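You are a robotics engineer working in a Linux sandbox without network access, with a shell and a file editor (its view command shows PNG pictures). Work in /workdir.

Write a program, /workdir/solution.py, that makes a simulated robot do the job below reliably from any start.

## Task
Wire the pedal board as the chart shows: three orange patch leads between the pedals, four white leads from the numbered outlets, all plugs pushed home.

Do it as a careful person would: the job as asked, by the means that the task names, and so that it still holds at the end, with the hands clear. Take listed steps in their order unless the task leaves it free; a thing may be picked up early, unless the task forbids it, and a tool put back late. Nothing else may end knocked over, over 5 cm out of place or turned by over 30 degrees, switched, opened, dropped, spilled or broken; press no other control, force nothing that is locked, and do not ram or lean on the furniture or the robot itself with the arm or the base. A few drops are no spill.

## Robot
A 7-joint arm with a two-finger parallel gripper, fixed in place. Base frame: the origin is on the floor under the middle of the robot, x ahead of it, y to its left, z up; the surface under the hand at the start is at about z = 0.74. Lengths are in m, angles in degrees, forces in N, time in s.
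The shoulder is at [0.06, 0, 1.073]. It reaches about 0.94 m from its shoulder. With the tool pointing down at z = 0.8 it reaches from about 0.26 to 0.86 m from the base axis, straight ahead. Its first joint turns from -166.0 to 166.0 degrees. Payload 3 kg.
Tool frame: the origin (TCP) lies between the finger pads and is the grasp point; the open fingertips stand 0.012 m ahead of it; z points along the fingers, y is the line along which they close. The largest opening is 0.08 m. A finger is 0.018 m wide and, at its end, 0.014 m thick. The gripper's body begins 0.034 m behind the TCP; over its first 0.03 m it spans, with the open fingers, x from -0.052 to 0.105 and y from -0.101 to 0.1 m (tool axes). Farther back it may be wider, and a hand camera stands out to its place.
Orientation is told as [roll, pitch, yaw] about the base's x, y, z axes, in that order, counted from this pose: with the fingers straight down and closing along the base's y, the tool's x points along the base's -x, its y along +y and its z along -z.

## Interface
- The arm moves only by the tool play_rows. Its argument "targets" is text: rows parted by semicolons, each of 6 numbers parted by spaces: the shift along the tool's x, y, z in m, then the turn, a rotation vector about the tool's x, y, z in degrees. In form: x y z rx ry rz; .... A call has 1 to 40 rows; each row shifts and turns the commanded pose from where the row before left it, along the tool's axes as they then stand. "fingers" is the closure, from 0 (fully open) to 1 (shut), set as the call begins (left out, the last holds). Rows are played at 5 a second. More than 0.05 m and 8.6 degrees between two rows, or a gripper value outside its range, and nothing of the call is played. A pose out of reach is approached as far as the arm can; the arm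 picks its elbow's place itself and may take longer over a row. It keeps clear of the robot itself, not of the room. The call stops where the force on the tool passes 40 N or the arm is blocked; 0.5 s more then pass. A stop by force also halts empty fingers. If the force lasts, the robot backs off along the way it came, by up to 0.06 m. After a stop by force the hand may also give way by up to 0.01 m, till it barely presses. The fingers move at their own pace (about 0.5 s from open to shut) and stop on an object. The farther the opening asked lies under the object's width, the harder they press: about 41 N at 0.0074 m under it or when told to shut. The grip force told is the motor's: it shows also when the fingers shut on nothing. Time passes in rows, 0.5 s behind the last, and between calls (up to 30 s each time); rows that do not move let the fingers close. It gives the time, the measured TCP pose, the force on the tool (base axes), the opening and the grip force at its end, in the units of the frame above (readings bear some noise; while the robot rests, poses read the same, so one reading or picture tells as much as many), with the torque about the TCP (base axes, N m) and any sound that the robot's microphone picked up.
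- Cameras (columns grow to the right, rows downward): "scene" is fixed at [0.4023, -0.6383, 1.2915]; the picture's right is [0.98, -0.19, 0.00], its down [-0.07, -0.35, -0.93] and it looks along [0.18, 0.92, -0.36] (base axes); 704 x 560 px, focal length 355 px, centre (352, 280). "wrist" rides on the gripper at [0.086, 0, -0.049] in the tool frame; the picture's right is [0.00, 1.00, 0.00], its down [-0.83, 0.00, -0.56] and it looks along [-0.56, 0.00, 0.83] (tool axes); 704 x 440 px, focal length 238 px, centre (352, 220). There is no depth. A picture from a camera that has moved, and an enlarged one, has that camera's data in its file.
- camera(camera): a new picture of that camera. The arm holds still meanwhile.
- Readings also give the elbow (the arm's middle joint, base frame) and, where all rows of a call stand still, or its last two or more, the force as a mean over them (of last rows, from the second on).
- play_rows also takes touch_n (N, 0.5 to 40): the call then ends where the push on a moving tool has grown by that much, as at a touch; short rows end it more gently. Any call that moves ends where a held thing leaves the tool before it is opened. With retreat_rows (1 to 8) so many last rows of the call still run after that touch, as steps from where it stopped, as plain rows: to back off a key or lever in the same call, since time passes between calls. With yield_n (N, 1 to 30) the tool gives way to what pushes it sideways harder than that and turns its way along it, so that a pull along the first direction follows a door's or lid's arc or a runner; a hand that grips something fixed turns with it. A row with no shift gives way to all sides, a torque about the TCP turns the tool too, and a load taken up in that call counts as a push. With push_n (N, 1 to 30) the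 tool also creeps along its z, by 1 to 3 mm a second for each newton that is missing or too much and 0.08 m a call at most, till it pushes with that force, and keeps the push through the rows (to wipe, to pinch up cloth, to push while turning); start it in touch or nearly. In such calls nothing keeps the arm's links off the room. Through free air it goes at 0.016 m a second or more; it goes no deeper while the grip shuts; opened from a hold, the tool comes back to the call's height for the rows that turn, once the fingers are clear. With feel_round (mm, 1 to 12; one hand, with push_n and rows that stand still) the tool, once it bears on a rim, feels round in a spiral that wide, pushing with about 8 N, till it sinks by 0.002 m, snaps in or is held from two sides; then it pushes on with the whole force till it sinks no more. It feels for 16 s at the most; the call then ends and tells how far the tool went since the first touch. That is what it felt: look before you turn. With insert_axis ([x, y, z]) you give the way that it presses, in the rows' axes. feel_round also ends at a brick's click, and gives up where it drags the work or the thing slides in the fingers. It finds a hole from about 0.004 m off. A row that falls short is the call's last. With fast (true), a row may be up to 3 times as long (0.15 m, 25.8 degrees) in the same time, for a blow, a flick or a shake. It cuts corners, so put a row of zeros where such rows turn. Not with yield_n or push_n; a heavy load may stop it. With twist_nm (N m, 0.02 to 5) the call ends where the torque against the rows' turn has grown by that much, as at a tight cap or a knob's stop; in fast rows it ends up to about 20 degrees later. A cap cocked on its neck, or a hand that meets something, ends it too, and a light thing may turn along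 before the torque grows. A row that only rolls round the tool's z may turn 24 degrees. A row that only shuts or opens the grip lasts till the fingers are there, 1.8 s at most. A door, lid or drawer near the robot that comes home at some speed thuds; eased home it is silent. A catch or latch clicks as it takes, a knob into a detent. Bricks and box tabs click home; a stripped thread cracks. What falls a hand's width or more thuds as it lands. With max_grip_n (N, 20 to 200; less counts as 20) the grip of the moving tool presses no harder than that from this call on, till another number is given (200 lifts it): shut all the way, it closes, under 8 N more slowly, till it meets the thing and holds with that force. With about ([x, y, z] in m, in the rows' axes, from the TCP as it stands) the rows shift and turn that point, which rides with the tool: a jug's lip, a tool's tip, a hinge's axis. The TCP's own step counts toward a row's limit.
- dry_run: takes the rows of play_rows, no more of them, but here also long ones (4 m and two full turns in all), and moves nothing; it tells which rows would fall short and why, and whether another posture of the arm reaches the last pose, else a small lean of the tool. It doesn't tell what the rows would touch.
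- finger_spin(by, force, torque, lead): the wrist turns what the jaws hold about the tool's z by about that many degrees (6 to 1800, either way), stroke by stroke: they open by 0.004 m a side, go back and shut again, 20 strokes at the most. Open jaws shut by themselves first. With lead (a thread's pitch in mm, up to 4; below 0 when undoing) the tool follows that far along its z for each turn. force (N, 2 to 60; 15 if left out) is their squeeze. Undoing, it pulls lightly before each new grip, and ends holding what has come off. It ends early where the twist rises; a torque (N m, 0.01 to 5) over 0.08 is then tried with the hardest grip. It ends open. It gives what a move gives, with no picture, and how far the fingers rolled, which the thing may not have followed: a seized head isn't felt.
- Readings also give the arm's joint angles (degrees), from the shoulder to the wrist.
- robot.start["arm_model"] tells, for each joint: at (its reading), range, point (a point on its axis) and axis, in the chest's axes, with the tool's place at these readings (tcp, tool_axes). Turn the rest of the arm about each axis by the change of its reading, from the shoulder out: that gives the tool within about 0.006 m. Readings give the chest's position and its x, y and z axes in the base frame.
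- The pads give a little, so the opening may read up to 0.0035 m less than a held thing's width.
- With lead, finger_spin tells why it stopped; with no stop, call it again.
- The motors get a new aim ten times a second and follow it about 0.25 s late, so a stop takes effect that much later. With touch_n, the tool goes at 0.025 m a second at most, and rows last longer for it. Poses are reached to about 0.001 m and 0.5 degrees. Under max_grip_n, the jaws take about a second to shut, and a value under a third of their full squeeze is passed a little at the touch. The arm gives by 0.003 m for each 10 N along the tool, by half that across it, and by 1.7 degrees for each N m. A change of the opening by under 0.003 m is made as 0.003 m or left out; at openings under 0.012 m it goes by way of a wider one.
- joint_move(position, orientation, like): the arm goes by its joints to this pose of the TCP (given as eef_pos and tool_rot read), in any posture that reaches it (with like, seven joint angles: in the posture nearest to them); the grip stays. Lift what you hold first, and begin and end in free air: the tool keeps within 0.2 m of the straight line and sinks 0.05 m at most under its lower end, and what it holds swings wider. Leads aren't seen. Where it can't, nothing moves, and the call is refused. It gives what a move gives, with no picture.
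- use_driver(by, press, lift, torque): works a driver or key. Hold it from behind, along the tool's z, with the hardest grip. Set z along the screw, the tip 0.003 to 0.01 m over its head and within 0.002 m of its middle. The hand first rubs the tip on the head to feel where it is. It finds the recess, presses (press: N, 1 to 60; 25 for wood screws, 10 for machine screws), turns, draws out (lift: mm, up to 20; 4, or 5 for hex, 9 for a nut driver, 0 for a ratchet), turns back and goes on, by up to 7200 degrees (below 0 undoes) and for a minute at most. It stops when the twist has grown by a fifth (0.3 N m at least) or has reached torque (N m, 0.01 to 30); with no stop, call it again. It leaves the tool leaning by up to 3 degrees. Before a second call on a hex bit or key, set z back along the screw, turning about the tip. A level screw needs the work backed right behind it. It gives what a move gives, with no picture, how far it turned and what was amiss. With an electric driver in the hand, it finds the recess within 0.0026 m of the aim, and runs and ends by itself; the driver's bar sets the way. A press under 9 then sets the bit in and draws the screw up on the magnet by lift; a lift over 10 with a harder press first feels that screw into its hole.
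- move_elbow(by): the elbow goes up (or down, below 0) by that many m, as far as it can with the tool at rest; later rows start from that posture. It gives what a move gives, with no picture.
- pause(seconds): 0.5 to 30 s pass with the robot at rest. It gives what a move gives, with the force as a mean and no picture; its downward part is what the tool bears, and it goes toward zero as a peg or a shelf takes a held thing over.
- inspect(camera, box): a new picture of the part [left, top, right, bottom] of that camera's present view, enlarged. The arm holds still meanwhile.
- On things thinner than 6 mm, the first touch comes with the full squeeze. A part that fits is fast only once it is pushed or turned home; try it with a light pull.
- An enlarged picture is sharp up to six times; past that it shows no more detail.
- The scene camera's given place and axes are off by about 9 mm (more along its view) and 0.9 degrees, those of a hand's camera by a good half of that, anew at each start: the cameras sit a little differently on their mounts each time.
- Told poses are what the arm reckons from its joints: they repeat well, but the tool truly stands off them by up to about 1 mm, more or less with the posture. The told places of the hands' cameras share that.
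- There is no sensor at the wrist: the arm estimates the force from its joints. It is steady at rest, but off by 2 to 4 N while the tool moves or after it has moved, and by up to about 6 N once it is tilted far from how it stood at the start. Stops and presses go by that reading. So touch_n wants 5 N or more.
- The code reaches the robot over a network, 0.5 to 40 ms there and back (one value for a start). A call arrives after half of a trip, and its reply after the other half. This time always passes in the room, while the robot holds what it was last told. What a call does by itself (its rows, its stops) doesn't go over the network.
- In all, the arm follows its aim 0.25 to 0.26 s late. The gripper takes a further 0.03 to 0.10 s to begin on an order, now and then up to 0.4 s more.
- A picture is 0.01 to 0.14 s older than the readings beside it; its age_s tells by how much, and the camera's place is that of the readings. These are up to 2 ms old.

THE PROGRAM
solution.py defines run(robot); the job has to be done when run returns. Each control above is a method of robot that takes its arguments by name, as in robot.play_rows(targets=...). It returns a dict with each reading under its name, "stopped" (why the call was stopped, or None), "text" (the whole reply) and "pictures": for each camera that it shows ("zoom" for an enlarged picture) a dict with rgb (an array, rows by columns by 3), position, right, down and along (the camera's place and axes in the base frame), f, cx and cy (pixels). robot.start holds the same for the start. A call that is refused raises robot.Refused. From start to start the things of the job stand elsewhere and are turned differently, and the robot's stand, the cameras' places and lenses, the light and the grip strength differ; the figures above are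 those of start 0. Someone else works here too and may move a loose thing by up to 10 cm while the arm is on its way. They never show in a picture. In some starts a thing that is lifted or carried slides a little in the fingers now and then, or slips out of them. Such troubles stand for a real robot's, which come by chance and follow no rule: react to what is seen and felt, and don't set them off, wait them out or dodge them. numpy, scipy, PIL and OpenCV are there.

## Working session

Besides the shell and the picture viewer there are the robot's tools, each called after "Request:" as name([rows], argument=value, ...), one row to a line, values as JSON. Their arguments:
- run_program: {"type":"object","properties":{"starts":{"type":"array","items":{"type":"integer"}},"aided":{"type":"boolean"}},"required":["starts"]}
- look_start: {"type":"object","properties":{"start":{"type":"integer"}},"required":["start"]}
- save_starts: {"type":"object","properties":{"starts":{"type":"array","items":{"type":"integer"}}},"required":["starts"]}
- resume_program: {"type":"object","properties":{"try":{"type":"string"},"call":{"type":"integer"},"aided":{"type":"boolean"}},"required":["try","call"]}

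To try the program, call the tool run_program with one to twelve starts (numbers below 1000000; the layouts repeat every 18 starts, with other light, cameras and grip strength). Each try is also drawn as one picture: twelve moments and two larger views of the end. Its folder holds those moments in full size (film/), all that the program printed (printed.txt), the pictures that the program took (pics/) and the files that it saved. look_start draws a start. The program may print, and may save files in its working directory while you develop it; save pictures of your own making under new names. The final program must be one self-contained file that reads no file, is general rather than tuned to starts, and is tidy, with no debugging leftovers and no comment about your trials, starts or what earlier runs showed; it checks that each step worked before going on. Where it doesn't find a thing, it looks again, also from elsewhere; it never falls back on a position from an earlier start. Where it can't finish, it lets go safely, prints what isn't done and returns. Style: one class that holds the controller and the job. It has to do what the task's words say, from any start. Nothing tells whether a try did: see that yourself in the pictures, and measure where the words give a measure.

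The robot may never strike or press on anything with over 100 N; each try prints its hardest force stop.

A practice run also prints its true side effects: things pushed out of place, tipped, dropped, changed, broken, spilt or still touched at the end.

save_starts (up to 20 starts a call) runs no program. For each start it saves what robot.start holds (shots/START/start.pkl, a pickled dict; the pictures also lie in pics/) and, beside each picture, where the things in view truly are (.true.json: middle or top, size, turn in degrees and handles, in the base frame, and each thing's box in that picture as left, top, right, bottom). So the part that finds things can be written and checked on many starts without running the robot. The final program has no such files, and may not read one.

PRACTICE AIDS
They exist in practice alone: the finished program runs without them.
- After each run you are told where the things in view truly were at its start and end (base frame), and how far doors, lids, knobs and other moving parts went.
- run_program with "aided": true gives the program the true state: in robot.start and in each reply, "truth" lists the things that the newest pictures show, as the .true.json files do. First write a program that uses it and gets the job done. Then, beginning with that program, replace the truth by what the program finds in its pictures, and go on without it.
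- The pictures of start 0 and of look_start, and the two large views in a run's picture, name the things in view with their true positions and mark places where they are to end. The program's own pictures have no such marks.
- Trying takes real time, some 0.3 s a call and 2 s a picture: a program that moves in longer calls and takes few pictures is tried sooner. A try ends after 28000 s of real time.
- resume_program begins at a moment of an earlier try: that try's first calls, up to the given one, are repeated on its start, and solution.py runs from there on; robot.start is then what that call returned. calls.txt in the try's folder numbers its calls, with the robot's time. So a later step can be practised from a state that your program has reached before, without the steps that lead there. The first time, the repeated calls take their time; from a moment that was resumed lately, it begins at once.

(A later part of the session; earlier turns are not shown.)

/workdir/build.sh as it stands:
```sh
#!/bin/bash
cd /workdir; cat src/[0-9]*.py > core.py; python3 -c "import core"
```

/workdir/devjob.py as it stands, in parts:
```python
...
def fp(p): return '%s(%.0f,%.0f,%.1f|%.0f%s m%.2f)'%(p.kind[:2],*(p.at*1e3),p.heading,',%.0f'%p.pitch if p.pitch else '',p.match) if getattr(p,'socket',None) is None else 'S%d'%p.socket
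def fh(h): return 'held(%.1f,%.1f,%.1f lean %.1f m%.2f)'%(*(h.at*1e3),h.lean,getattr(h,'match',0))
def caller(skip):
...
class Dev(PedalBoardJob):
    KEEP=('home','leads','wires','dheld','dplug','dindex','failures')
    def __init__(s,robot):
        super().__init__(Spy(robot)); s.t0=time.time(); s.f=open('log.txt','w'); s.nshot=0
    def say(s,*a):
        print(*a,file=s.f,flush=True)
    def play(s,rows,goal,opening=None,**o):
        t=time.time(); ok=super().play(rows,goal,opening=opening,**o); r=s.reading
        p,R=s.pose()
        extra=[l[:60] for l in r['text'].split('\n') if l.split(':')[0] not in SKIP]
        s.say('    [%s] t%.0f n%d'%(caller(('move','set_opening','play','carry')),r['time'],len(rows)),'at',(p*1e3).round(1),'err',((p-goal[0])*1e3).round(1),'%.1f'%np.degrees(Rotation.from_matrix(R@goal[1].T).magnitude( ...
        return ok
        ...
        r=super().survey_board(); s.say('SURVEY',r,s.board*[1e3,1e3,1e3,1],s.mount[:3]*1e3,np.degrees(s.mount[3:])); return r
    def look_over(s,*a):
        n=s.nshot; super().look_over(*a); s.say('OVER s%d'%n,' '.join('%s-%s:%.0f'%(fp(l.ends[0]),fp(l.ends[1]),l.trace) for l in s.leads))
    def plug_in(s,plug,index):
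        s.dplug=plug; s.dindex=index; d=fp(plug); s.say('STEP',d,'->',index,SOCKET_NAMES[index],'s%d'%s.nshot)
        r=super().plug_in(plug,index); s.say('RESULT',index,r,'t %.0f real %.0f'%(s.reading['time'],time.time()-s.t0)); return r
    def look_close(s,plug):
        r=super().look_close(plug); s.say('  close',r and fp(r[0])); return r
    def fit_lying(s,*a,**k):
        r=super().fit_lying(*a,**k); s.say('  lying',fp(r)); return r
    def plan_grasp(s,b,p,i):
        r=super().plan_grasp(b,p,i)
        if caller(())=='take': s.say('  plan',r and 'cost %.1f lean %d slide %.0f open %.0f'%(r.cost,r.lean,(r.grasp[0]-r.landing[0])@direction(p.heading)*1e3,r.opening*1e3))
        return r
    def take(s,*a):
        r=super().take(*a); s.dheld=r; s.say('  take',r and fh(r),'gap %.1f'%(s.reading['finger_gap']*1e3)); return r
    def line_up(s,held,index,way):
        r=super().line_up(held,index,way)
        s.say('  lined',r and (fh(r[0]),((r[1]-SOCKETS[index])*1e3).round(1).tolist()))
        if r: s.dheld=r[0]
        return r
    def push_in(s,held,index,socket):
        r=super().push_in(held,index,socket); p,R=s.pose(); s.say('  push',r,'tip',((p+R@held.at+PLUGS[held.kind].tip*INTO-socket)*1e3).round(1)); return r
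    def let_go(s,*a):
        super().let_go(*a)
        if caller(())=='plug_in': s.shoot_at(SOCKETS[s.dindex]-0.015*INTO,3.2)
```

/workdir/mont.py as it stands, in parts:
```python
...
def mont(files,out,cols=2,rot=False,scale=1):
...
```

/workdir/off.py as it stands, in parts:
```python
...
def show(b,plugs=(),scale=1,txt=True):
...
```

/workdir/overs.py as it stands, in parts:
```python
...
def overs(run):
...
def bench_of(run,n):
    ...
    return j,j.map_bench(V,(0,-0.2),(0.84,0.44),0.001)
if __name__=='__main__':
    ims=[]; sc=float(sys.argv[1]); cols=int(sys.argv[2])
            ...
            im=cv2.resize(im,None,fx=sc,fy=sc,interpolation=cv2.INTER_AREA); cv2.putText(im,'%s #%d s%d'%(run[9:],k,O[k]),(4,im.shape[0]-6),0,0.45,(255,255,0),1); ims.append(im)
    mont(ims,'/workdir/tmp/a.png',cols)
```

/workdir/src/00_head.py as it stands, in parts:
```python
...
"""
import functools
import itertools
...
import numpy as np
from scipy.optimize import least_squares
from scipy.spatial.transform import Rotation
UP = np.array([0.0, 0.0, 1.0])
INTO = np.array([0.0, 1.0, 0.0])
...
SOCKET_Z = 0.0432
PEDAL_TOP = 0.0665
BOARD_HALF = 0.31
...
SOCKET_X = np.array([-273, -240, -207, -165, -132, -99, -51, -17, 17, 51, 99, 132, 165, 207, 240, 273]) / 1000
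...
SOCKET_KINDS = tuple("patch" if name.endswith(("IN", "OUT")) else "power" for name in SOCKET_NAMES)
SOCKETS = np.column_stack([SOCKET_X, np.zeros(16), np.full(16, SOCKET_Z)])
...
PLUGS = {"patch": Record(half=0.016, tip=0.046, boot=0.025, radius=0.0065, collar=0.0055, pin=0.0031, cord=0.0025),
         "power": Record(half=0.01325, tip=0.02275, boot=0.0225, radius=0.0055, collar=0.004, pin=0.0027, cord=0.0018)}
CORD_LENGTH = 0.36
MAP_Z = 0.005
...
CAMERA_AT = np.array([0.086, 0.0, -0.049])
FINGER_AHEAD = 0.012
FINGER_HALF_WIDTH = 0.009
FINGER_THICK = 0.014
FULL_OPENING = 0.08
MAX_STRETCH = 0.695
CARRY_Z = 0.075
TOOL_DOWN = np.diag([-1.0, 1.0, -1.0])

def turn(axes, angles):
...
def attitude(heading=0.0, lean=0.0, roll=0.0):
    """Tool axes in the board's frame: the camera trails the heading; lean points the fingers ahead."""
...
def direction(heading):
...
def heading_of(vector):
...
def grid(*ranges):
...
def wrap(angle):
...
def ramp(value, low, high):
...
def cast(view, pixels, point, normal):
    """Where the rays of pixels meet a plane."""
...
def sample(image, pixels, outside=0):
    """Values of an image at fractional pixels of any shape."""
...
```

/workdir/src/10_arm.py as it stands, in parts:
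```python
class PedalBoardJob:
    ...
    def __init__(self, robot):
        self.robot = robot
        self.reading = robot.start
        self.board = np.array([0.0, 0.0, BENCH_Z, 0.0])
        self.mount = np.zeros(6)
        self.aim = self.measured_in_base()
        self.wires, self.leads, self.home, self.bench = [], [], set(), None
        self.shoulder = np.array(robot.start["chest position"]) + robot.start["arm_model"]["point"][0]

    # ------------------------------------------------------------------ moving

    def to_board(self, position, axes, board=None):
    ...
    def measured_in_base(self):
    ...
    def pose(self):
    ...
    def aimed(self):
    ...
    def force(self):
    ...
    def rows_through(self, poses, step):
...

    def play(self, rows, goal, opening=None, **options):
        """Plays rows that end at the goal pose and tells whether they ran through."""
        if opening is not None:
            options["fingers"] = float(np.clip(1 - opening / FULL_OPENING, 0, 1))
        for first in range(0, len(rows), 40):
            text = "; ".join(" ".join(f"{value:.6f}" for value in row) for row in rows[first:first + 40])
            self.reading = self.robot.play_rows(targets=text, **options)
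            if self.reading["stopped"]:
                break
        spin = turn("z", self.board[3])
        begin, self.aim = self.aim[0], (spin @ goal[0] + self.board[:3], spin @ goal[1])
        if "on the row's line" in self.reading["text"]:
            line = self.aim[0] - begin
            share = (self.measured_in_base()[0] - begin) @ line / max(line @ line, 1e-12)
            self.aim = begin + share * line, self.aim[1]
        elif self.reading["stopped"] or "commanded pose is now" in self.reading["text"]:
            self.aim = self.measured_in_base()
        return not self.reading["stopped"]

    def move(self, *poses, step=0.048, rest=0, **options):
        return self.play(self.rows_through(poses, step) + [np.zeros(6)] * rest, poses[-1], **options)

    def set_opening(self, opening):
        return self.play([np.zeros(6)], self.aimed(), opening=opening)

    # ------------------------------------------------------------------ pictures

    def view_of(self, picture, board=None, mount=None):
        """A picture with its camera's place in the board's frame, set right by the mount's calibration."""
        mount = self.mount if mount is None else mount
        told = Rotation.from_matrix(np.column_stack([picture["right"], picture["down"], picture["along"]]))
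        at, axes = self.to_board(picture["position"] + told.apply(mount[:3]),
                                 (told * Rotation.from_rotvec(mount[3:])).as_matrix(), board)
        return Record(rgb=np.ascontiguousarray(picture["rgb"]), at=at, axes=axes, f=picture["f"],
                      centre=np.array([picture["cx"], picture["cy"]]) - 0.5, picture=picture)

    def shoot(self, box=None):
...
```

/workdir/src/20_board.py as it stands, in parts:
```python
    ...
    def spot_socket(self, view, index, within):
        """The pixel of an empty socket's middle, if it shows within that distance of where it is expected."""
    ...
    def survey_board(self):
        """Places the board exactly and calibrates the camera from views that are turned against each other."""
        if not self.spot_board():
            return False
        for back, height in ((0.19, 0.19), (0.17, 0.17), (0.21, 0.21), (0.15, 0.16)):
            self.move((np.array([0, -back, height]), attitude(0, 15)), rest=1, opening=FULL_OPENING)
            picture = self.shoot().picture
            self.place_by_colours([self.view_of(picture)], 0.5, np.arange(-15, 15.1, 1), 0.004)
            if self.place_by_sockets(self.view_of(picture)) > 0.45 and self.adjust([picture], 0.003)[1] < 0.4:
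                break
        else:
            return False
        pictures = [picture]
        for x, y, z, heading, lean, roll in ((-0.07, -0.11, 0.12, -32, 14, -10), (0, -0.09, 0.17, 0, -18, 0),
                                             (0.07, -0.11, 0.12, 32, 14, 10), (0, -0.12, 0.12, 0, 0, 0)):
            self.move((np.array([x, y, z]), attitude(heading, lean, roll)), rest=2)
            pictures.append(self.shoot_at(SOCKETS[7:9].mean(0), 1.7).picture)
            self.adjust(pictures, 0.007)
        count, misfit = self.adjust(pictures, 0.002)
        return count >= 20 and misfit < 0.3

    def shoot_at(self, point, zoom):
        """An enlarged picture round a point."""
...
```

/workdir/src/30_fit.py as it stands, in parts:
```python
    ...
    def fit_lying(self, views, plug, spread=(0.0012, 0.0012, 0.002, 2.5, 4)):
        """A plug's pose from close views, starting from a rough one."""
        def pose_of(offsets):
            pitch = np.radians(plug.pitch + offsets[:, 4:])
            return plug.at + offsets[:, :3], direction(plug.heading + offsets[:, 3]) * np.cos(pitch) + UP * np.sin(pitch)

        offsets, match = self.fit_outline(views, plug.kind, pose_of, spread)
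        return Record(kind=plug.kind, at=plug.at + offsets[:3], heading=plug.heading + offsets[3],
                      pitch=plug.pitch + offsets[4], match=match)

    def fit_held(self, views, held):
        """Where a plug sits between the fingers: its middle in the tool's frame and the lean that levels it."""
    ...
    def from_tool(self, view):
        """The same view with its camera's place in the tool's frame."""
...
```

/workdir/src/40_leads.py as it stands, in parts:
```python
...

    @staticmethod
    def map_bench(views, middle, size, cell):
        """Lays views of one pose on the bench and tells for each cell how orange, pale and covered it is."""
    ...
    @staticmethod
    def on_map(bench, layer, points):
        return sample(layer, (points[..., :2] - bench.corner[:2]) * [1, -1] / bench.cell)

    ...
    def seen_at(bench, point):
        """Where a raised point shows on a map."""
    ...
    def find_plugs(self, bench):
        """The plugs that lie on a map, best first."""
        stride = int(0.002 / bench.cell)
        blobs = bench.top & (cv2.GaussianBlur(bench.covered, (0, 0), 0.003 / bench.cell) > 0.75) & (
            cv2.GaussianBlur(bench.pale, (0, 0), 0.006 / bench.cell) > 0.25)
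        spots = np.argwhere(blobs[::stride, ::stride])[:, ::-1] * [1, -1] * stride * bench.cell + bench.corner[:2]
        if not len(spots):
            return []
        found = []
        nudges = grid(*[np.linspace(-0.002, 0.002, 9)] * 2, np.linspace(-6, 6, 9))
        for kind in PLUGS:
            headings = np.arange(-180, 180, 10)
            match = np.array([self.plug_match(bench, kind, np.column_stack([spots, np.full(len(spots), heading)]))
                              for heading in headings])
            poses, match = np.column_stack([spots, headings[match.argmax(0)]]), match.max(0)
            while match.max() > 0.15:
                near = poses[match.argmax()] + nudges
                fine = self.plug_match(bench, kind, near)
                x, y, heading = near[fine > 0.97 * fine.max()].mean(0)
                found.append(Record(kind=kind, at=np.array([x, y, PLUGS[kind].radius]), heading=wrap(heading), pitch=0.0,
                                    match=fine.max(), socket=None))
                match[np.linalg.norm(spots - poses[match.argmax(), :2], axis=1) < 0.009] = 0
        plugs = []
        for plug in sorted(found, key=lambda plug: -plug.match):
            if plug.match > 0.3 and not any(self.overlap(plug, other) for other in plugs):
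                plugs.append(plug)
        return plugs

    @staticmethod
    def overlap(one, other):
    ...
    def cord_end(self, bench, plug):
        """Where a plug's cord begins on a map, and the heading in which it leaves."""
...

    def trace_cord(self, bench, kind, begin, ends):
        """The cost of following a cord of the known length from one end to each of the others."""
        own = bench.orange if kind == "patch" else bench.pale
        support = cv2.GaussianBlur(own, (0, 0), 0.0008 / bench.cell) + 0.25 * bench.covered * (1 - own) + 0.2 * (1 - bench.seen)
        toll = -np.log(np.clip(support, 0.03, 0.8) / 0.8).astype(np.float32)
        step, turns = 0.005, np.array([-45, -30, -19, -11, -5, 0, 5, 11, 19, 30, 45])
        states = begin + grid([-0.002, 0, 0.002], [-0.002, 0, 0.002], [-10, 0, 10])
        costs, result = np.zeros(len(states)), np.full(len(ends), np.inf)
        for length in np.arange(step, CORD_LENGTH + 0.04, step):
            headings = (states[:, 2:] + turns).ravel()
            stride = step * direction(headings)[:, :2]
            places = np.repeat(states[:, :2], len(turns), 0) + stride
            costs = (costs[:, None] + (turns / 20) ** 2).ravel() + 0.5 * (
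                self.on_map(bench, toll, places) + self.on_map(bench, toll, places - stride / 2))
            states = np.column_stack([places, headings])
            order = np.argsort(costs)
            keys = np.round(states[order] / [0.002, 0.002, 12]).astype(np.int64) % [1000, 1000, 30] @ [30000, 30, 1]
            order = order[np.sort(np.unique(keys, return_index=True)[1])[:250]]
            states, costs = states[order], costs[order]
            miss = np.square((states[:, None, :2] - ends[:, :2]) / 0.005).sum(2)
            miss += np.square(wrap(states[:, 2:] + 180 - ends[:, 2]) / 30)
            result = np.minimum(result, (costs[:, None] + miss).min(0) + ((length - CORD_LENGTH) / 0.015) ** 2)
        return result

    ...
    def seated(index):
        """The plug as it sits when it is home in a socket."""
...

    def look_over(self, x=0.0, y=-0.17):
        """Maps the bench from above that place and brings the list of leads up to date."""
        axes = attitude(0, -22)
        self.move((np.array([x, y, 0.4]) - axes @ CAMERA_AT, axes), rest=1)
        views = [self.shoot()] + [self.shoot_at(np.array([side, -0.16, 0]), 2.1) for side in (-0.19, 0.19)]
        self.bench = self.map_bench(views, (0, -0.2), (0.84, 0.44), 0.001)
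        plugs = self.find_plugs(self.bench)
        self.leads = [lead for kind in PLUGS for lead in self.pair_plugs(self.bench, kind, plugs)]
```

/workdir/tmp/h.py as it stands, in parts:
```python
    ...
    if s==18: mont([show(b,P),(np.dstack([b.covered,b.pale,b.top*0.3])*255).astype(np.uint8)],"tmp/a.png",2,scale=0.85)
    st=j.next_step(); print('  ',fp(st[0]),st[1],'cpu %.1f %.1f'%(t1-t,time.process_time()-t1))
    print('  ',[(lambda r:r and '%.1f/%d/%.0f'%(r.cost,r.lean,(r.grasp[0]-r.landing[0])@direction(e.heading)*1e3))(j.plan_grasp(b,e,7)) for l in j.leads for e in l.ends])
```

```bash
cd /workdir; cp -r src tmp/src_v1; python3 - <<'EOF'
import re
def sub(path, old, new, count=1):
    s=open(path).read(); assert old in s, (path, old[:60]); open(path,'w').write(s.replace(old,new,count))
def cut(path, a, b, new):
    s=open(path).read(); i=s.index(a); j=s.index(b,i) if b else len(s); open(path,'w').write(s[:i]+new+s[j:])

sub('src/00_head.py','CARRY_Z = 0.075\n','HEADINGS = (-75, 150)\nCARRY_Z = 0.075\n')
sub('src/00_head.py','from scipy.optimize import least_squares','from scipy.optimize import least_squares, linear_sum_assignment')
sub('src/00_head.py','import functools','import collections\nimport functools')

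cut('src/10_arm.py','    def play(','    def set_opening','''    def play(self, rows, goal, opening=None, **options):
        """Plays rows that end at the goal pose and tells whether they ran through."""
        if opening is not None:
            options["fingers"] = float(np.clip(1 - opening / FULL_OPENING, 0, 1))
        for first in range(0, len(rows), 40):
            text = "; ".join(" ".join(f"{value:.6f}" for value in row) for row in rows[first:first + 40])
            self.reading = self.robot.play_rows(targets=text, **options)
            reply = self.reading["text"]
            self.snapped |= "snap" in reply
            cut_short = bool(self.reading["stopped"]) or "out of reach" in reply
            if cut_short:
                break
        spin = turn("z", self.board[3])
        begin, self.aim = self.aim[0], (spin @ goal[0] + self.board[:3], spin @ goal[1])
        if "on the row's line" in reply:
            line = self.aim[0] - begin
            share = (self.measured_in_base()[0] - begin) @ line / max(line @ line, 1e-12)
            self.aim = begin + share * line, self.aim[1]
        elif cut_short or "commanded pose is now" in reply:
            self.aim = self.measured_in_base()
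        return not cut_short

    def move(self, *poses, step=0.048, **options):
        return self.play(self.rows_through(poses, step), poses[-1], **options)

    def travel(self, *poses, step=0.048, **options):
        """Moves through free air and comes to rest; an offset that is left then is taken into the aim."""
        arrived = self.play(self.rows_through(poses, step) + [np.zeros(6)], poses[-1], **options)
        position, axes = self.measured_in_base()
        if np.linalg.norm(self.force()) < 9 and (np.linalg.norm(position - self.aim[0]) > 0.0012
                                                 or np.linalg.norm(axes - self.aim[1]) > 0.02):
            self.aim = position, axes
        return arrived

''')
sub('src/10_arm.py','        self.wires, self.leads, self.home, self.bench = [], [], set(), None\n','''        self.wires, self.leads, self.home, self.bench = [], [], set(), None
        self.snapped = False
        self.attempts = collections.Counter()
''')
sub('src/20_board.py','self.move((np.array([0, -back, height]), attitude(0, 15)), rest=1, opening=FULL_OPENING)','self.travel((np.array([0, -back, height]), attitude(0, 15)), opening=FULL_OPENING)')
sub('src/20_board.py','self.move((np.array([x, y, z]), attitude(heading, lean, roll)), rest=2)','self.travel((np.array([x, y, z]), attitude(heading, lean, roll)))\n            self.travel(self.aimed())')

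sub('src/40_leads.py','''    def on_map(bench, layer, points):
        return sample(layer, (points[..., :2] - bench.corner[:2]) * [1, -1] / bench.cell)''','''    def on_map(bench, layer, points, outside=0):
        return sample(layer, (points[..., :2] - bench.corner[:2]) * [1, -1] / bench.cell, outside)''')
sub('src/40_leads.py','''            if plug.match > 0.3 and not any(self.overlap(plug, other) for other in plugs):
                plugs.append(plug)
        return plugs
''','''            if plug.match > 0.3 and not any(self.overlap(plug, other) for other in plugs + boots * (plug.match < 0.7)):
                plugs.append(plug)
        return plugs
''')
sub('src/40_leads.py','''        plugs = []
        for plug in sorted(found''','''        plugs = []
        boots = [Record(at=self.seen_at(bench, SOCKETS[index] - 0.035 * INTO), heading=0.0) for index in self.home]
        for plug in sorted(found''')
cut('src/40_leads.py','    def trace_cord(','    @staticmethod\n    def seated','''    def trace_cord(self, bench, kind, begin, ends=(), length=CORD_LENGTH):
        """Follows a cord for its length; gives the cost and the trail to each of the ends and, last, to anywhere."""
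        own = bench.orange if kind == "patch" else bench.pale
        support = cv2.GaussianBlur(own, (0, 0), 0.0008 / bench.cell) + 0.25 * bench.covered * (1 - own) + 0.2 * (1 - bench.seen)
        toll = -np.log(np.clip(support, 0.03, 0.8) / 0.8).astype(np.float32)
        step, turns = 0.005, np.array([-45, -30, -19, -11, -5, 0, 5, 11, 19, 30, 45])
        ends = np.reshape(ends, (-1, 3))
        trails = (begin + grid([-0.002, 0, 0.002], [-0.002, 0, 0.002], [-10, 0, 10]))[:, None]
        costs, best = np.zeros(len(trails)), [Record(cost=np.inf)] * (len(ends) + 1)
        for run in np.arange(step, length + 0.04, step):
            headings = (trails[:, -1, 2:] + turns).ravel()
            stride = step * direction(headings)[:, :2]
            places = np.repeat(trails[:, -1, :2], len(turns), 0) + stride
            costs = (costs[:, None] + (turns / 20) ** 2).ravel() + 0.5 * (
                self.on_map(bench, toll, places, 1.4) + self.on_map(bench, toll, places - stride / 2, 1.4))
            states = np.column_stack([places, headings])
            order = np.argsort(costs)
            keys = np.round(states[order] / [0.002, 0.002, 12]).astype(np.int64) % [1000, 1000, 30] @ [30000, 30, 1]
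            order = order[np.sort(np.unique(keys, return_index=True)[1])[:250]]
            states, costs = states[order], costs[order]
            trails = np.concatenate([trails[order // len(turns)], states[:, None]], 1)
            if run > length - 0.06:
                miss = np.square((states[:, None, :2] - ends[:, :2]) / 0.005).sum(2)
                miss += np.square(wrap(states[:, 2:] + 180 - ends[:, 2]) / 30)
                totals = costs + np.pad(miss.T, ((0, 1), (0, 0))) + ((run - length) / 0.015) ** 2
                best = [Record(cost=total.min(), trail=trails[total.argmin()]) if total.min() < old.cost else old
                        for old, total in zip(best, totals)]
        return best

    def pair_plugs(self, bench, kind, plugs):
        """Pairs loose plugs, and those of half-made wires, by their cords and by how they were paired before.
        A plug without a partner gets an unseen one where its cord seems to end."""
        wires = [wire for wire in self.wires if SOCKET_KINDS[wire[0]] == kind and not self.home.issuperset(wire)]
        ends = [self.seated(index) for wire in wires for index in wire if index in self.home]
        fixed = len(ends)
        ends += [plug for plug in plugs if plug.kind == kind][:2 * len(wires) - fixed + 3]
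        if not wires or not ends:
            return []
        starts = np.array([self.cord_end(bench, plug) for plug in ends])
        traces = [self.trace_cord(bench, kind, start, starts) for start in starts]
        lengths = np.array([[trace.cost for trace in row] for row in traces])
        before = np.array([next((number for number, lead in enumerate(self.leads) for end in lead.ends if end.match > 0
                                 and end.kind == kind and np.linalg.norm(end.at - plug.at) < 0.012), np.nan) for plug in ends])
        doubts = np.array([-12 * np.log(min(plug.match / 0.8, 1)) for plug in ends])
        costs = np.minimum(np.minimum(lengths[:, :-1], lengths[:, :-1].T), 50 if len(wires) == 1 else 70)
        costs += doubts + doubts[:, None] + np.nan_to_num(6 - 12 * (np.abs(before - before[:, None]) < 0.5) + 0 * (before + before[:, None]))
        costs[:fixed, :fixed] = np.inf
        singles = np.where(np.arange(len(ends)) < fixed, 62, 44 + 3 * doubts + 0.3 * lengths[:, -1])

        @functools.cache
        def cheapest(left, count):
            if count == 0 or not left:
                return 62 * count, ()
            first, rest = left[0], left[1:]
            options = [cheapest(rest, count)] if first >= fixed else []
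            for second in rest + (-1,):
                cost, pairs = cheapest(tuple(other for other in rest if other != second), count - 1)
                options.append((cost + (singles[first] if second < 0 else costs[first, second]), pairs + ((first, second),)))
            return min(options)

        leads = []
        for first, second in cheapest(tuple(range(len(ends))), len(wires))[1]:
            if second >= 0 and lengths[second, first] < lengths[first, second]:
                first, second = second, first
            plug, trace = ends[first], traces[first][second]
            x, y, heading = trace.trail[-1]
            other = ends[second] if second >= 0 else Record(
                kind=kind, at=np.array([x, y, PLUGS[kind].radius]) + PLUGS[kind].boot * direction(heading),
                heading=wrap(heading), pitch=0.0, match=0.0, socket=None)
            plug.cord, other.cord = trace.trail, trace.trail[::-1] + [0, 0, 180]
            if trace.cost > 40:
                plug.cord = traces[first][-1].trail
                other.cord = traces[second][-1].trail if second >= 0 else other.cord
            leads.append(Record(kind=kind, ends=sorted([plug, other], key=lambda end: end.at[0]), trace=trace.cost))
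        return leads

''')
cut('src/40_leads.py','    def look_over(',None,'''    def look_down(self, eye, lean):
        """Brings the camera to a place, or as far behind it as reach calls for, and points it at what lies below."""
        for ease in range(0, 40, 3):
            axes = attitude(0, lean + ease)
            position = eye - axes @ CAMERA_AT - eye[2] * np.tan(np.radians(0.8 * ease)) * INTO
            if self.stretch(position, axes) < MAX_STRETCH - 0.005:
                break
        self.travel((position, axes))

    def look_over(self, x=0.0, y=-0.17):
        """Maps the bench from above that place and brings the list of leads up to date."""
        self.look_down(np.array([x, y, 0.4]), -22)
        views = [self.shoot()] + [self.shoot_at(np.array([side, -0.16, 0]), 2.1) for side in (-0.19, 0.19)]
        self.bench = self.map_bench(views, (0, -0.2), (0.84, 0.44), 0.001)
        plugs = self.find_plugs(self.bench)
        self.leads = [lead for kind in PLUGS for lead in self.pair_plugs(self.bench, kind, plugs)]

''')
EOF
cat > src/50_grasp.py <<'EOF'
    # ------------------------------------------------------------------ taking a plug

    def stretch(self, position, axes):
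        """How far the wrist is from the shoulder."""
        wrist = position - 0.2104 * axes[:, 2] - self.to_board(self.shoulder, axes)[0]
        lengthwise = wrist @ axes[:, 2]
        return np.hypot(lengthwise, np.linalg.norm(wrist - lengthwise * axes[:, 2]) - 0.088)

    @staticmethod
    @functools.cache
    def hand_points(opening):
        """Points on the fingers and on the lower side of the hand, in the tool's frame."""
        x, share, z, side = grid([-0.0095, 0, 0.0095], np.linspace(0, 1, 5), np.linspace(FINGER_AHEAD, -0.03, 8), [-1, 1]).T
        thickness = np.interp(z, [-0.018, FINGER_AHEAD], [0.026, FINGER_THICK])
        body = [grid([-0.02, -0.01, 0, 0.01, 0.02], np.linspace(-0.1, 0.1, 41), [-0.036]),
                grid([-0.026, 0.026], np.linspace(-0.102, 0.102, 5), [-0.06]), grid([-0.053], [-0.035, 0, 0.035], [-0.044]),
                grid([0.097], [-0.02, 0.02], [-0.047]), grid([0.114], [-0.02, 0.02], [-0.07])]
        return np.vstack([np.column_stack([x, side * (opening / 2 + share * thickness), z])] + body)

    def headroom(self, position, axes, opening, from_above=True):
        """The least height of the hand above the board, the plugs in it and, for all but the fingers, the leads."""
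        points = self.hand_points(opening)
        x, y, z = (position + points @ axes.T).T
        ground = np.where(points[:, 2] > -0.033, -1.0, 0.012)
        for front, height in ((-0.01, 0.023), (-0.002, PEDAL_TOP + 0.001), (0.04, 0.09)):
            ground[(y > front) & (np.abs(x) < BOARD_HALF + 0.005)] = height
        for index in self.home:
            shape = PLUGS[SOCKET_KINDS[index]]
            radius = np.select([y > -2 * shape.half - 0.002, y > -shape.half - shape.boot - 0.006], [shape.radius, 0.004], -1) + 0.001
            near = (np.abs(x - SOCKET_X[index]) < radius) & (from_above | (z > SOCKET_Z - radius - 0.004))
            ground[near] = np.maximum(ground[near], SOCKET_Z + radius[near])
        return (z - ground).min()

    def socket_attitude(self, index, lean):
        """The tool's axes for pushing a plug into a socket, rolled as far as reach calls for."""
        side = np.sign(self.to_board(self.shoulder, np.eye(3))[0][0] - SOCKET_X[index])
        for roll in range(9):
            axes = attitude(0, lean, side * roll)
            if self.stretch(SOCKETS[index] - 0.015 * INTO, axes) < MAX_STRETCH:
                break
        return axes

    @staticmethod
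    def standing(point, heading, lean):
        """The pose in which the fingertips stand on the bench and close on a point that lies low over it."""
        slant = np.radians(lean)
        rise = FINGER_AHEAD * np.cos(slant) + FINGER_HALF_WIDTH * abs(np.sin(slant)) + 0.0003
        position = point - direction(heading) * (rise - MAP_Z) * np.tan(slant)
        return np.r_[position[:2], rise], attitude(heading, lean)

    def grasp_pose(self, plug, along, heading, lean):
        """The pose for closing on a place along a plug; it is raised as far as the plug is."""
        position, axes = self.standing(plug.at + along * direction(plug.heading), heading, lean)
        position[2] += max(0, plug.at[2] + along * np.sin(np.radians(plug.pitch)) - PLUGS[plug.kind].radius - 0.0015)
        return position, axes

    def clutter(self, bench, plug):
        """The places, one for each square millimetre, where other things than a plug and its cord cover a map."""
        shape, forward = PLUGS[plug.kind], direction(plug.heading)
        middle, sight = self.seen_at(bench, plug.at), bench.eye - plug.at
        widening = np.hypot(1, sight @ np.cross(forward, UP) / sight[2])
        others = (cv2.erode(bench.covered, None) > 0.6).astype(np.uint8)
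        for line, radius in ((plug.cord[:40], shape.cord + 0.001), (middle + np.outer([-shape.boot, 0], forward), 0.004),
                             (middle + np.outer([0.003 - shape.half, shape.half - 0.003], forward), shape.radius),
                             (middle + np.outer([0, shape.tip], forward), shape.pin)):
            cells = ((line[:, :2] - bench.corner[:2]) * [1, -1] / bench.cell * 16).round().astype(np.int32)
            cv2.polylines(others, [cells], False, 0, round(2 * (radius * widening + 0.001) / bench.cell) + 2, shift=4)
        stride = round(0.001 / bench.cell)
        spots = np.argwhere(others[::stride, ::stride])[:, ::-1] * [0.001, -0.001] + bench.corner[:2]
        return spots[np.linalg.norm(spots - plug.at[:2], axis=1) < 0.2]

    @staticmethod
    def area_in(spots, point, heading, back, ahead, half_width):
        """How many of the places lie in a rectangle that is laid along a heading."""
        x, y = direction(heading)[:2]
        along, sideways = np.array([[x, y], [y, -x]]) @ (spots - point[:2]).T
        return np.count_nonzero((along > back) & (along < ahead) & (np.abs(sideways) < half_width))

    def area_under(self, spots, point, heading, opening):
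        reach = FINGER_HALF_WIDTH + 0.0015
        return self.area_in(spots, point, heading, -reach, reach, opening / 2 + FINGER_THICK + 0.001)

    def plan_grasp(self, plug, spots, index):
        """The cheapest way to take a plug for a socket.  Where cords are in the way, the fingers land beside
        them and push them off on their way along the plug; where the hand lacks room, they close on it askew."""
        shape, forward = PLUGS[plug.kind], direction(plug.heading)
        spots = spots[np.linalg.norm(spots - plug.at[:2], axis=1) < 0.1]
        wide = 2 * shape.radius + 0.008
        ways = [(abs(along + 0.002) * 150 + tight * 200 + abs(skew) / 12, along, along, skew,
                 wide / np.cos(np.radians(skew)) + 2 * FINGER_HALF_WIDTH * np.tan(np.radians(abs(skew))) - tight)
                for along in (-0.002, 0.001, -0.005, -0.008) for tight in (0, 0.003) for skew in (0, -12, 12, -24, 24, -36, 36)]
        for place in np.arange(-0.06, shape.tip + 0.03, 0.003):
            opening = wide - 0.002 if abs(place) < shape.half + 0.012 else 0.013 if place < shape.tip + 0.012 else 0.002
            ways += [(2.5 + abs(place) * 60 + abs(along + 0.002) * 150, along, place, 0, opening) for along in (-0.002, -0.008)]
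        ways = sorted((cost + min(self.area_under(spots, plug.at + place * forward, plug.heading + skew, opening) / 6, 10),
                       along, place, plug.heading + skew, opening) for cost, along, place, skew, opening in ways)
        ahead = self.area_in(spots, plug.at, plug.heading, 0, shape.tip + 0.005, shape.radius + 0.005)
        behind = self.area_in(spots, plug.at, plug.heading, -0.05, 0, shape.radius + 0.005)
        crossed = min(ahead / 20, 2) + min(behind / 20, 2) + min(ahead / 15, behind / 15, 4)
        best = Record(cost=30, grasp=None)
        for lean in (0, 3, 6, 9, 12, 15, 18, 21, 24, -6, -12):
            short = self.stretch(SOCKETS[index] - 0.015 * INTO, self.socket_attitude(index, lean)) - MAX_STRETCH
            for cost, along, place, heading, opening in ways:
                cost += crossed + (lean / 15) ** 2 + max(short, 0) * 400
                if cost >= best.cost:
                    break
                if not HEADINGS[0] <= heading <= HEADINGS[1]:
                    continue
                grasp, landing = self.grasp_pose(plug, along, heading, lean), self.grasp_pose(plug, place, heading, lean)
                if (self.stretch(*grasp) < MAX_STRETCH + 0.003 and self.headroom(*landing, max(wide, opening)) > 0
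                        and self.headroom(*grasp, max(wide, opening), from_above=False) > 0):
                    back = shape.tip + 0.005 if ahead > 8 or place < along - 0.004 else 0.012
                    best = Record(cost=cost, lean=lean, grasp=grasp, landing=landing, opening=opening, wide=wide, back=back)
        return best

    def look_close(self, plug, aside):
        """Finds a plug again from close above; returns it with the view and what lies round it, or None."""
        self.look_down(np.array([plug.at[0] + aside, plug.at[1], 0.2]), -15)
        view = self.shoot_at(plug.at, 2.2)
        bench = self.map_bench([view], plug.at, (0.24, 0.2), 0.0005)
        for found in self.find_plugs(bench):
            if (found.kind == plug.kind and np.linalg.norm(found.at - plug.at) < 0.015
                    and abs(wrap(found.heading - plug.heading)) < 30):
                found.cord = self.trace_cord(bench, plug.kind, self.cord_end(bench, found), length=0.07)[0].trail
                return found, view, self.clutter(bench, found)
        return None

    def holding(self, kind):
        return -0.0036 < self.reading["finger_gap"] - 2 * PLUGS[kind].radius < 0.0005

    def let_go(self, opening=0.02, back=0.0):
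        """Opens the fingers a little, draws them back and rises clear of the board."""
        self.set_opening(max(opening, self.reading["finger_gap"] + 0.005))
        position, axes = self.aimed()
        low = position - back * direction(heading_of(-axes[:, 0]))
        self.travel((low, axes), (np.r_[low[:2], max(position[2] + 0.02, 0.1)], axes))

    def take(self, plug, index):
        """Grasps a plug that lies on the bench and lifts it; returns how it is held, or None."""
        found = self.look_close(plug, (0, -0.04, 0.04)[self.attempts["take", index] % 3])
        if found is None:
            return None
        plug, view, spots = found
        plan = self.plan_grasp(plug, spots, index)
        if plan.grasp is None:
            return None
        self.travel((plan.grasp[0] + 0.065 * UP, plan.grasp[1]), opening=plan.opening)
        plug = self.fit_lying([view, self.shoot_at(plug.at, 2.5)], plug)
        plan = self.plan_grasp(plug, spots, index)
        if plug.match < 0.25 or plan.grasp is None:
            return None
        position, axes = plan.landing
        self.move((position + 0.06 * UP, axes), (position + 0.03 * UP, axes), opening=plan.opening)
        self.move(plan.landing, touch_n=10)
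        if np.linalg.norm(plan.grasp[0] - position) > 0.001:
            self.set_opening(plan.wide)
            self.move(plan.grasp, touch_n=15)
        taken_at = self.pose()[0]
        self.set_opening(0)
        if not self.holding(plug.kind):
            self.let_go(plan.wide, max((taken_at - position) @ direction(plug.heading), 0))
            return None
        self.draw_out(plug.kind, plan.back)
        return Record(kind=plug.kind, at=(plug.at - taken_at) @ axes * [1, 0, 1], lean=plan.lean - plug.pitch)

    def draw_out(self, kind, back):
        """Draws a grasped plug backward from under what lies across its pin or hangs over it, and then up."""
        position, axes = self.aimed()
        forward = direction(heading_of(-axes[:, 0]))
        low = position - back * forward + 0.005 * UP
        tip = low + PLUGS[kind].tip * forward
        overhung = any(abs(SOCKET_X[index] - tip[0]) < 0.025 for index in self.home)
        low[1] -= max(tip[1] + (0.06 if overhung else 0.02), 0)
        self.move((low, axes), (np.r_[low[:2], CARRY_Z], axes), step=0.02)

    # ------------------------------------------------------------------ freeing a plug

    def plan_tug(self, plug, other, index):
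        """Where to pinch a plug's cord and where to drag it, so that the plug comes to lie in the open."""
        shape, spots = PLUGS[plug.kind], self.clutter(self.bench, plug)
        jitter = np.random.default_rng(self.attempts.total())
        pinches = []
        for number, (x, y, heading) in enumerate(plug.cord[:30]):
            point, run = np.array([x, y, 0.0]), 0.005 * number
            for skew in (0, -25, 25):
                facing = wrap(heading + skew + (180 if abs(wrap(heading + skew)) > 90 else 0))
                cost = self.area_under(spots, point, facing, 0.014) / 4 + 25 * run + abs(skew) / 20 + jitter.random()
                pinches += [(cost + abs(lean) / 15, run, tuple(point), facing, lean, heading + 180) for lean in (0, 12, 24)]
        for _, run, point, facing, lean, heading in sorted(pinches):
            point = np.array(point)
            pinch = self.standing(point, facing, lean)
            if facing > HEADINGS[0] and self.stretch(*pinch) < MAX_STRETCH and self.headroom(*pinch, 0.014) > 0:
                break
        else:
            return None
        best = None
        for way, distance in itertools.product(range(80, 281, 25), (0.04, 0.065, 0.09)):
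            goal = point + distance * direction(way)
            trailing = heading_of(plug.at - goal)
            laid = Record(kind=plug.kind, heading=trailing, pitch=0.0,
                          at=goal + (run + shape.boot) * direction(trailing) + shape.radius * UP)
            release = self.standing(goal, np.clip(facing + np.clip(wrap(trailing - heading), -45, 45), HEADINGS[0], 90), lean)
            taut = other.socket is not None and np.linalg.norm(goal - other.at) > CORD_LENGTH - run - 0.03
            if taut or goal[1] < -0.28 or max(abs(goal[0]), abs(laid.at[0])) > BOARD_HALF or self.headroom(*release, 0.014) <= 0:
                continue
            cost = self.plan_grasp(laid, spots, index).cost + 20 * max(laid.at[1] + 0.1, 0) + 1.5 * jitter.random()
            if best is None or cost < best.cost:
                best = Record(cost=cost, pinch=pinch, release=release)
        return best

    def tug(self, plug, other, index):
        """Drags a plug that cannot be taken where it lies to a better place, by its cord."""
        plan = self.plan_tug(plug, other, index)
        if plan is None:
            return
        position, axes = plan.pinch
        self.travel((position + 0.12 * UP, axes), (position + 0.06 * UP, axes), opening=0.014)
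        self.move((position + 0.03 * UP, axes))
        self.move(plan.pinch, touch_n=10)
        self.set_opening(0)
        self.move((position + 0.014 * UP, axes))
        if self.move((plan.release[0] + 0.014 * UP, plan.release[1]), touch_n=7):
            self.move((plan.release[0] + 0.005 * UP, plan.release[1]))
        self.let_go(0.014)

EOF
cat > src/60_plug.py <<'EOF'
    # ------------------------------------------------------------------ plugging in

    def carry(self, held, *poses):
        """Moves with a plug in the hand and tells whether it is still there."""
        return self.holding(held.kind) and self.travel(*poses, step=0.04) and self.holding(held.kind)

    def shoot_held(self, held):
        position, axes = self.pose()
        return self.shoot_at(position + axes @ held.at, 3.2)

    def line_up(self, held, index):
        """Brings a plug before a socket and measures both; returns how it is held and the socket's place."""
        shape = PLUGS[held.kind]
        level = self.socket_attitude(index, held.lean)
        if not self.carry(held, (np.array([SOCKET_X[index], -0.092 - shape.half, CARRY_Z]), attitude(0, min(held.lean, 4)))):
            return None
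        view = self.shoot_held(held)
        pixel = self.spot_socket(view, index, 0.003)
        socket = SOCKETS[index] if pixel is None else cast(view, pixel, SOCKETS[index], INTO)
        views = [self.from_tool(view)]
        near = socket - (shape.tip + 0.022) * INTO - level @ held.at
        if not self.carry(held, (np.r_[near[:2], CARRY_Z - 0.008] - 0.012 * INTO, level), (near, level)):
            return None
        views.append(self.from_tool(self.shoot_held(held)))
        return self.fit_held(views, held), socket

    def depth(self, held):
        """How far the held plug's tip is past the sockets' face."""
        position, axes = self.pose()
        return (position + axes @ held.at)[1] + PLUGS[held.kind].tip

    def press(self, position, axes, overruns):
        """Presses toward the board, step by step past a place, until a plug snaps; then eases off."""
        for overrun in overruns:
            self.move((position + overrun * INTO, axes), touch_n=38)
            if self.snapped or self.force()[1] < -37:
                break
        self.move((np.array([position[0], self.pose()[0][1] - 0.0005, position[2]]), axes))

    def shove(self, index):
        """With the fingers loosely round a plug in its socket, grips its boot and presses its body from behind."""
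        shape = PLUGS[SOCKET_KINDS[index]]
        axes = self.aimed()[1]
        behind = SOCKETS[index] - 2 * shape.half * INTO - axes @ [-FINGER_HALF_WIDTH, 0, 0.007]
        behind[1] -= 0.005 * max(axes[1, 2], 0)
        self.move((behind - 0.005 * INTO, axes))
        self.before_shove(index)
        self.set_opening(0)
        self.press(behind, axes, np.arange(0.002, 0.0141, 0.003))

    def before_shove(self, index):
        pass

    def push_in(self, held, index, socket):
        """Feeds a plug into its socket and pushes until it snaps; returns 'home', 'stuck' or 'missed'."""
        shape = PLUGS[held.kind]
        pin = shape.tip - shape.half
        axes = self.socket_attitude(index, held.lean)
        mouth = socket - shape.tip * INTO - axes @ held.at
        self.move((mouth - 0.012 * INTO, axes), (mouth - 0.004 * INTO, axes), step=0.01)
        mouth = mouth - 0.7 * (self.pose()[0] - self.aimed()[0]) * [1, 0, 1]
        self.snapped = False
        for _ in range(3):
            if self.move((mouth + (0.004 + 0.3 * pin) * INTO, axes), touch_n=12) or self.force()[1] < -7:
                break
        if self.depth(held) < 0.002:
            return "missed"
        self.press(mouth + pin * INTO, axes, (0.003, 0.006, 0.008))
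        if not self.snapped:
            self.set_opening(2 * shape.radius + 0.005)
            self.shove(index)
        return "home" if self.snapped else "stuck"

    def insert(self, held, index):
        """Pushes the plug that is in the hand home in a socket and lets go of it; tells whether that worked."""
        outcome = "missed"
        for right, up in ((0, 0), (0, 0), (0, 1.5), (0, -1.5), (1.5, 0), (-1.5, 0)):
            lined = self.line_up(held, index)
            if lined is None:
                break
            held, socket = lined
            outcome = self.push_in(held, index, socket + np.array([right, 0, up]) / 1000)
            if outcome != "missed":
                break
            position, axes = self.aimed()
            self.move((position - 0.025 * INTO, axes))
        self.let_go(2 * PLUGS[held.kind].radius + 0.006)
        if outcome == "home":
            self.home.add(index)
        return outcome == "home"

    def plug_in(self, plug, index):
        held = self.take(plug, index)
        if held is None or not self.insert(held, index):
            return False
        vars(plug).update(vars(self.seated(index)))
        return True

    def pull_out(self, index):
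        """Draws a plug out of its socket; returns how it is held, or None."""
        plug = self.seated(index)
        shape = PLUGS[plug.kind]
        lean = next((lean for lean in range(0, 16, 3) if self.stretch(plug.at, self.socket_attitude(index, lean)) < MAX_STRETCH), 15)
        axes = self.socket_attitude(index, lean)
        held = Record(kind=plug.kind, at=np.array([0, 0, 0.006]), lean=lean)
        position = plug.at - axes @ held.at
        self.travel((position + 0.1 * UP, axes), (position + 0.03 * UP, axes), opening=2 * shape.radius + 0.006)
        self.move((position, axes), touch_n=10)
        self.set_opening(0)
        for back in (0.004, 0.008, 0.012, shape.tip - shape.half + 0.02):
            self.move((position - back * INTO, axes), touch_n=38)
        if not self.holding(plug.kind):
            self.let_go()
            return None
        self.home.discard(index)
        return held

EOF
cat > src/70_job.py <<'EOF'
    # ------------------------------------------------------------------ choosing the next step

    def covering(self, wire, lead):
        """How badly a wire's loop will lie on the plugs of the other leads once it is made."""
        left, right = SOCKET_X[list(wire)]
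        half, across = (right - left) / 2, np.sin(np.linspace(-1.4, 1.4, 121))
        loop = np.column_stack([left + half * (1 + across),
                                -0.04 - (0.165 - 0.3 * half) * (1 - np.abs(across) ** (0.16 / half))])
        gaps = np.array([np.linalg.norm(loop - end.at[:2], axis=1).min() for other in self.leads if other is not lead
                         for end in other.ends if end.socket is None])
        return 4 * np.exp(-(gaps / 0.016) ** 2).sum() + 80 * half

    def outermost(self, x):
        """Whether a plug that lies there is out of the way of all wires."""
        used = SOCKET_X[np.ravel(self.wires)]
        return not used.min() - 0.025 < x < used.max() + 0.025

    def first_end_cost(self, lead, wire, plug, other, index):
        """What it costs to begin a wire with that plug and socket.  The other plug is pushed along toward the
        board, the more so the more the lead's two halves are closed up on the way."""
        side, shift = np.sign(other.at[0] - plug.at[0]), SOCKET_X[index] - plug.at[0]
        closing, opening = max(side * shift, 0), max(-side * shift, 0)
        lands = other.at[0] + side * (0.012 + 0.6 * closing - 0.3 * opening)
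        blocked = np.exp(-((SOCKET_X[list(self.home) + [index]] - lands) / 0.022) ** 2).sum()
        cost = 5 * blocked * (1 - ramp(opening, 0.06, 0.12)) + 35 * closing + 8 * opening
        if (index == wire[0]) != (side > 0):
            cost += 5
            if self.outermost(lands) and side * SOCKET_X[index] > 0:
                return cost + 3
        return cost + self.covering(wire, lead)

    def assign(self):
        """Pairs each lead with its wire: the one that it is plugged into, else a near one."""
        pairs = [(lead, wire) for lead in self.leads for wire in self.wires if any(end.socket in wire for end in lead.ends)]
        for kind in PLUGS:
            leads = [lead for lead in self.leads if lead.kind == kind and all(end.socket is None for end in lead.ends)]
            wires = [wire for wire in self.wires if SOCKET_KINDS[wire[0]] == kind and self.home.isdisjoint(wire)]
            gaps = np.subtract.outer([lead.ends[0].at[0] + lead.ends[1].at[0] for lead in leads],
                                     [SOCKET_X[list(wire)].sum() for wire in wires])
            pairs += [(leads[row], wires[column]) for row, column in zip(*linear_sum_assignment(gaps ** 2))]
        return pairs

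    def steps(self):
        """All that could be done next, as (cost, what, socket, plug, the lead's other plug)."""
        for lead, wire in self.assign():
            begun = not self.home.isdisjoint(wire)
            for plug, other in (lead.ends, lead.ends[::-1]):
                if plug.socket is not None:
                    continue
                spots = self.clutter(self.bench, plug)
                for index in set(wire) - self.home:
                    if not begun:
                        cost = self.first_end_cost(lead, wire, plug, other, index)
                    else:
                        cost = self.covering(wire, lead) if self.outermost(plug.at[0]) else -30
                    if plug.match > 0:
                        doubt = 20 * max(0.65 - plug.match, 0)
                        yield cost + doubt + self.plan_grasp(plug, spots, index).cost, "take", index, plug, other
                    else:
                        yield cost + 9, "look", index, plug, other
                    yield cost + (11 if begun else 16), "tug", index, plug, other
                    if begun:
                        yield cost + 22, "swap", index, plug, other

    def next_step(self):
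        return min(self.steps(), key=lambda step: step[0] + 4 * self.attempts[step[1:3]], default=(0, "look", None, None, None))

    # ------------------------------------------------------------------ the job

    def work(self):
        self.survey_board()
        self.wires = [(1, 7), (2, 3), (4, 6), (5, 10), (9, 11), (12, 13), (8, 14)]
        eye = (0, -0.17)
        while len(self.home) < 14 and self.attempts.total() < 26:
            self.look_over(*eye)
            _, what, index, plug, other = self.next_step()
            eye = (0, -0.17)
            if what == "take":
                self.plug_in(plug, index)
            elif what == "tug":
                self.tug(plug, other, index)
            elif what == "swap":
                held = self.pull_out(other.socket)
                if held is not None:
                    self.insert(held, index)
            else:
                aside = (0.07, -0.07, 0)[self.attempts[what, index] % 3]
                eye = (np.clip(aside + (0 if plug is None else plug.at[0]), -0.25, 0.25), -0.2)
            self.attempts[what, index] += 1
        self.look_over()
EOF
sed -i 's/return Record(kind=plug.kind, at=plug.at + offsets\[:3\], heading=plug.heading + offsets\[3\],/return Record(kind=plug.kind, at=plug.at + offsets[:3], heading=plug.heading + offsets[3],/' src/30_fit.py; ./build.sh
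```

```text
(no output)
```

```bash
cd /workdir; python3 - <<'EOF'
s=open('devjob.py').read()
i=s.index('    def look_over(s')
s=s[:i]+'''    def look_over(s,*a):
        n=s.nshot; super().look_over(*a); s.say('OVER s%d'%n,' '.join('%s-%s:%.0f'%(fp(l.ends[0]),fp(l.ends[1]),l.trace) for l in s.leads))
    def next_step(s):
        t=time.time(); r=super().next_step(); s.dindex=r[2]
        s.say('STEP',r[1],r[3] and fp(r[3]),'->',r[2],'cost %.1f'%r[0],'s%d'%s.nshot,'cpu %.1f'%(time.time()-t)); return r
    def plug_in(s,plug,index):
        r=super().plug_in(plug,index); s.say('RESULT',index,r,'t %.0f real %.0f'%(s.reading['time'],time.time()-s.t0)); return r
    def look_close(s,plug,*a):
        r=super().look_close(plug,*a); s.say('  close',r and fp(r[0])); return r
    def fit_lying(s,*a,**k):
        r=super().fit_lying(*a,**k); s.say('  lying',fp(r)); return r
    def plan_grasp(s,p,*a):
        r=super().plan_grasp(p,*a)
        if caller(())=='take': s.say('  plan',r.grasp and 'cost %.1f lean %d skew %.0f slide %.0f open %.0f back %.0f'%(r.cost,r.lean,wrap(heading_of(-r.grasp[1][:,0])-p.heading),(r.grasp[0]-r.landing[0])@direction(p.heading)*1e3,r.opening*1e3,r.back*1e3))
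        return r
    def plan_tug(s,*a):
        r=super().plan_tug(*a); s.say('  tug',r and 'cost %.1f from %s %.0f to %s %.0f'%(r.cost,(r.pinch[0]*1e3).round(),heading_of(-r.pinch[1][:,0]),(r.release[0]*1e3).round(),heading_of(-r.release[1][:,0]))); return r
    def take(s,*a):
        r=super().take(*a); s.dheld=r; s.say('  take',r and fh(r),'gap %.1f'%(s.reading['finger_gap']*1e3)); return r
    def line_up(s,held,index):
        r=super().line_up(held,index)
        s.say('  lined',r and (fh(r[0]),((r[1]-SOCKETS[index])*1e3).round(1).tolist()))
        if r: s.dheld=r[0]
        return r
    def push_in(s,held,index,socket):
        r=super().push_in(held,index,socket); p,R=s.pose(); s.say('  push',r,'tip',((p+R@held.at+PLUGS[held.kind].tip*INTO-socket)*1e3).round(1)); return r
    def before_shove(s,index):
        s.say('  shove s%d'%s.nshot); s.shoot_at(SOCKETS[index]-0.015*INTO,3.2)
    def pull_out(s,index):
        r=super().pull_out(index); s.say('  pull',index,r is not None); return r
    def let_go(s,*a):
        super().let_go(*a)
        if caller(())=='insert': s.shoot_at(SOCKETS[s.dindex]-0.015*INTO,3.2)
'''
s=s.replace("KEEP=('home','leads','wires','dheld','dplug','dindex','failures')","KEEP=('home','leads','wires','dheld','dplug','dindex','attempts')")
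s=s.replace("caller(('move','set_opening','play','carry'))","caller(('move','travel','set_opening','play','carry','look_down'))")
open('devjob.py','w').write(s)
EOF
cat > tmp/plan.py <<'EOF'
import sys; sys.path.insert(0,'/workdir')
from overs import *
def think(run,n,top=4,fresh=False):
    j,b=bench_of(run,n); j.bench=b
    if fresh: j.leads=[]
    t=time.time(); P=j.find_plugs(b); j.leads=[l for k in PLUGS for l in j.pair_plugs(b,k,P)]; t1=time.time()
    S=sorted(j.steps(),key=lambda s:s[0]); t2=time.time()
    return j,b,S,(t1-t,t2-t1)
if __name__=='__main__':
    ims=[]
    for a in sys.argv[3:]:
        run,ks=a.split(':'); O=overs(run)
        for k in eval('['+ks+']'):
            j,b,S,T=think(run,O[k])
            print(run,k,'%.1f %.1f'%T,' '.join('%s:%.0f'%(l.kind[:2],l.trace) for l in j.leads),'|','; '.join('%s %.0f,%.0f->%d %.1f'%(s[1],*(s[3].at[:2]*1e3),s[2],s[0]) for s in S[:4]))
            sc=float(sys.argv[1]); im=show(b,[e for l in j.leads for e in l.ends if e.socket is None],sc)
            px=lambda p:((p[...,:2]-b.corner[:2])*[1,-1]/b.cell*sc).round().astype(np.int32)
            for l in j.leads: cv2.polylines(im,[px(l.ends[0].cord)],False,(0,0,255),1)
            if S:
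                cv2.arrowedLine(im,tuple(px(S[0][3].at)),tuple(px(SOCKETS[S[0][2]])),(255,0,0),1,tipLength=0.05)
                T=[s for s in S[:3] if s[1]=='tug']
                if T:
                    p=j.plan_tug(T[0][3],T[0][4],T[0][2]); print('   tug',p and (p.cost,p.pinch[0],p.release[0]))
                    if p: cv2.arrowedLine(im,tuple(px(p.pinch[0])),tuple(px(p.release[0])),(0,255,255),2)
            cv2.putText(im,'%s #%d'%(run[9:],k),(4,im.shape[0]-6),0,0.45,(255,255,0),1); ims.append(im)
    mont(ims,'/workdir/tmp/a.png',int(sys.argv[2]))
EOF
python3 tmp/plan.py 0.56 3 009_start26:0,4,7,11,18,20 009_start6:0,1,4 009_start10:0 009_start14:0,2
```

```text
Traceback (most recent call last):
  File "/workdir/tmp/plan.py", line 14, in <module>
    j,b,S,T=think(run,O[k])
            ~~~~~^^^^^^^^^^
  File "/workdir/tmp/plan.py", line 6, in think
    t=time.time(); P=j.find_plugs(b); j.leads=[l for k in PLUGS for l in j.pair_plugs(b,k,P)]; t1=time.time()
                     ~~~~~~~~~~~~^^^
  File "/workdir/core.py", line 581, in find_plugs
    if plug.match > 0.3 and not any(self.overlap(plug, other) for other in plugs + boots * (plug.match < 0.7)):
                                                                                   ~~~~~~^~~~~~~~~~~~~~~~~~~~
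TypeError: can't multiply sequence by non-int of type 'numpy.bool'
```

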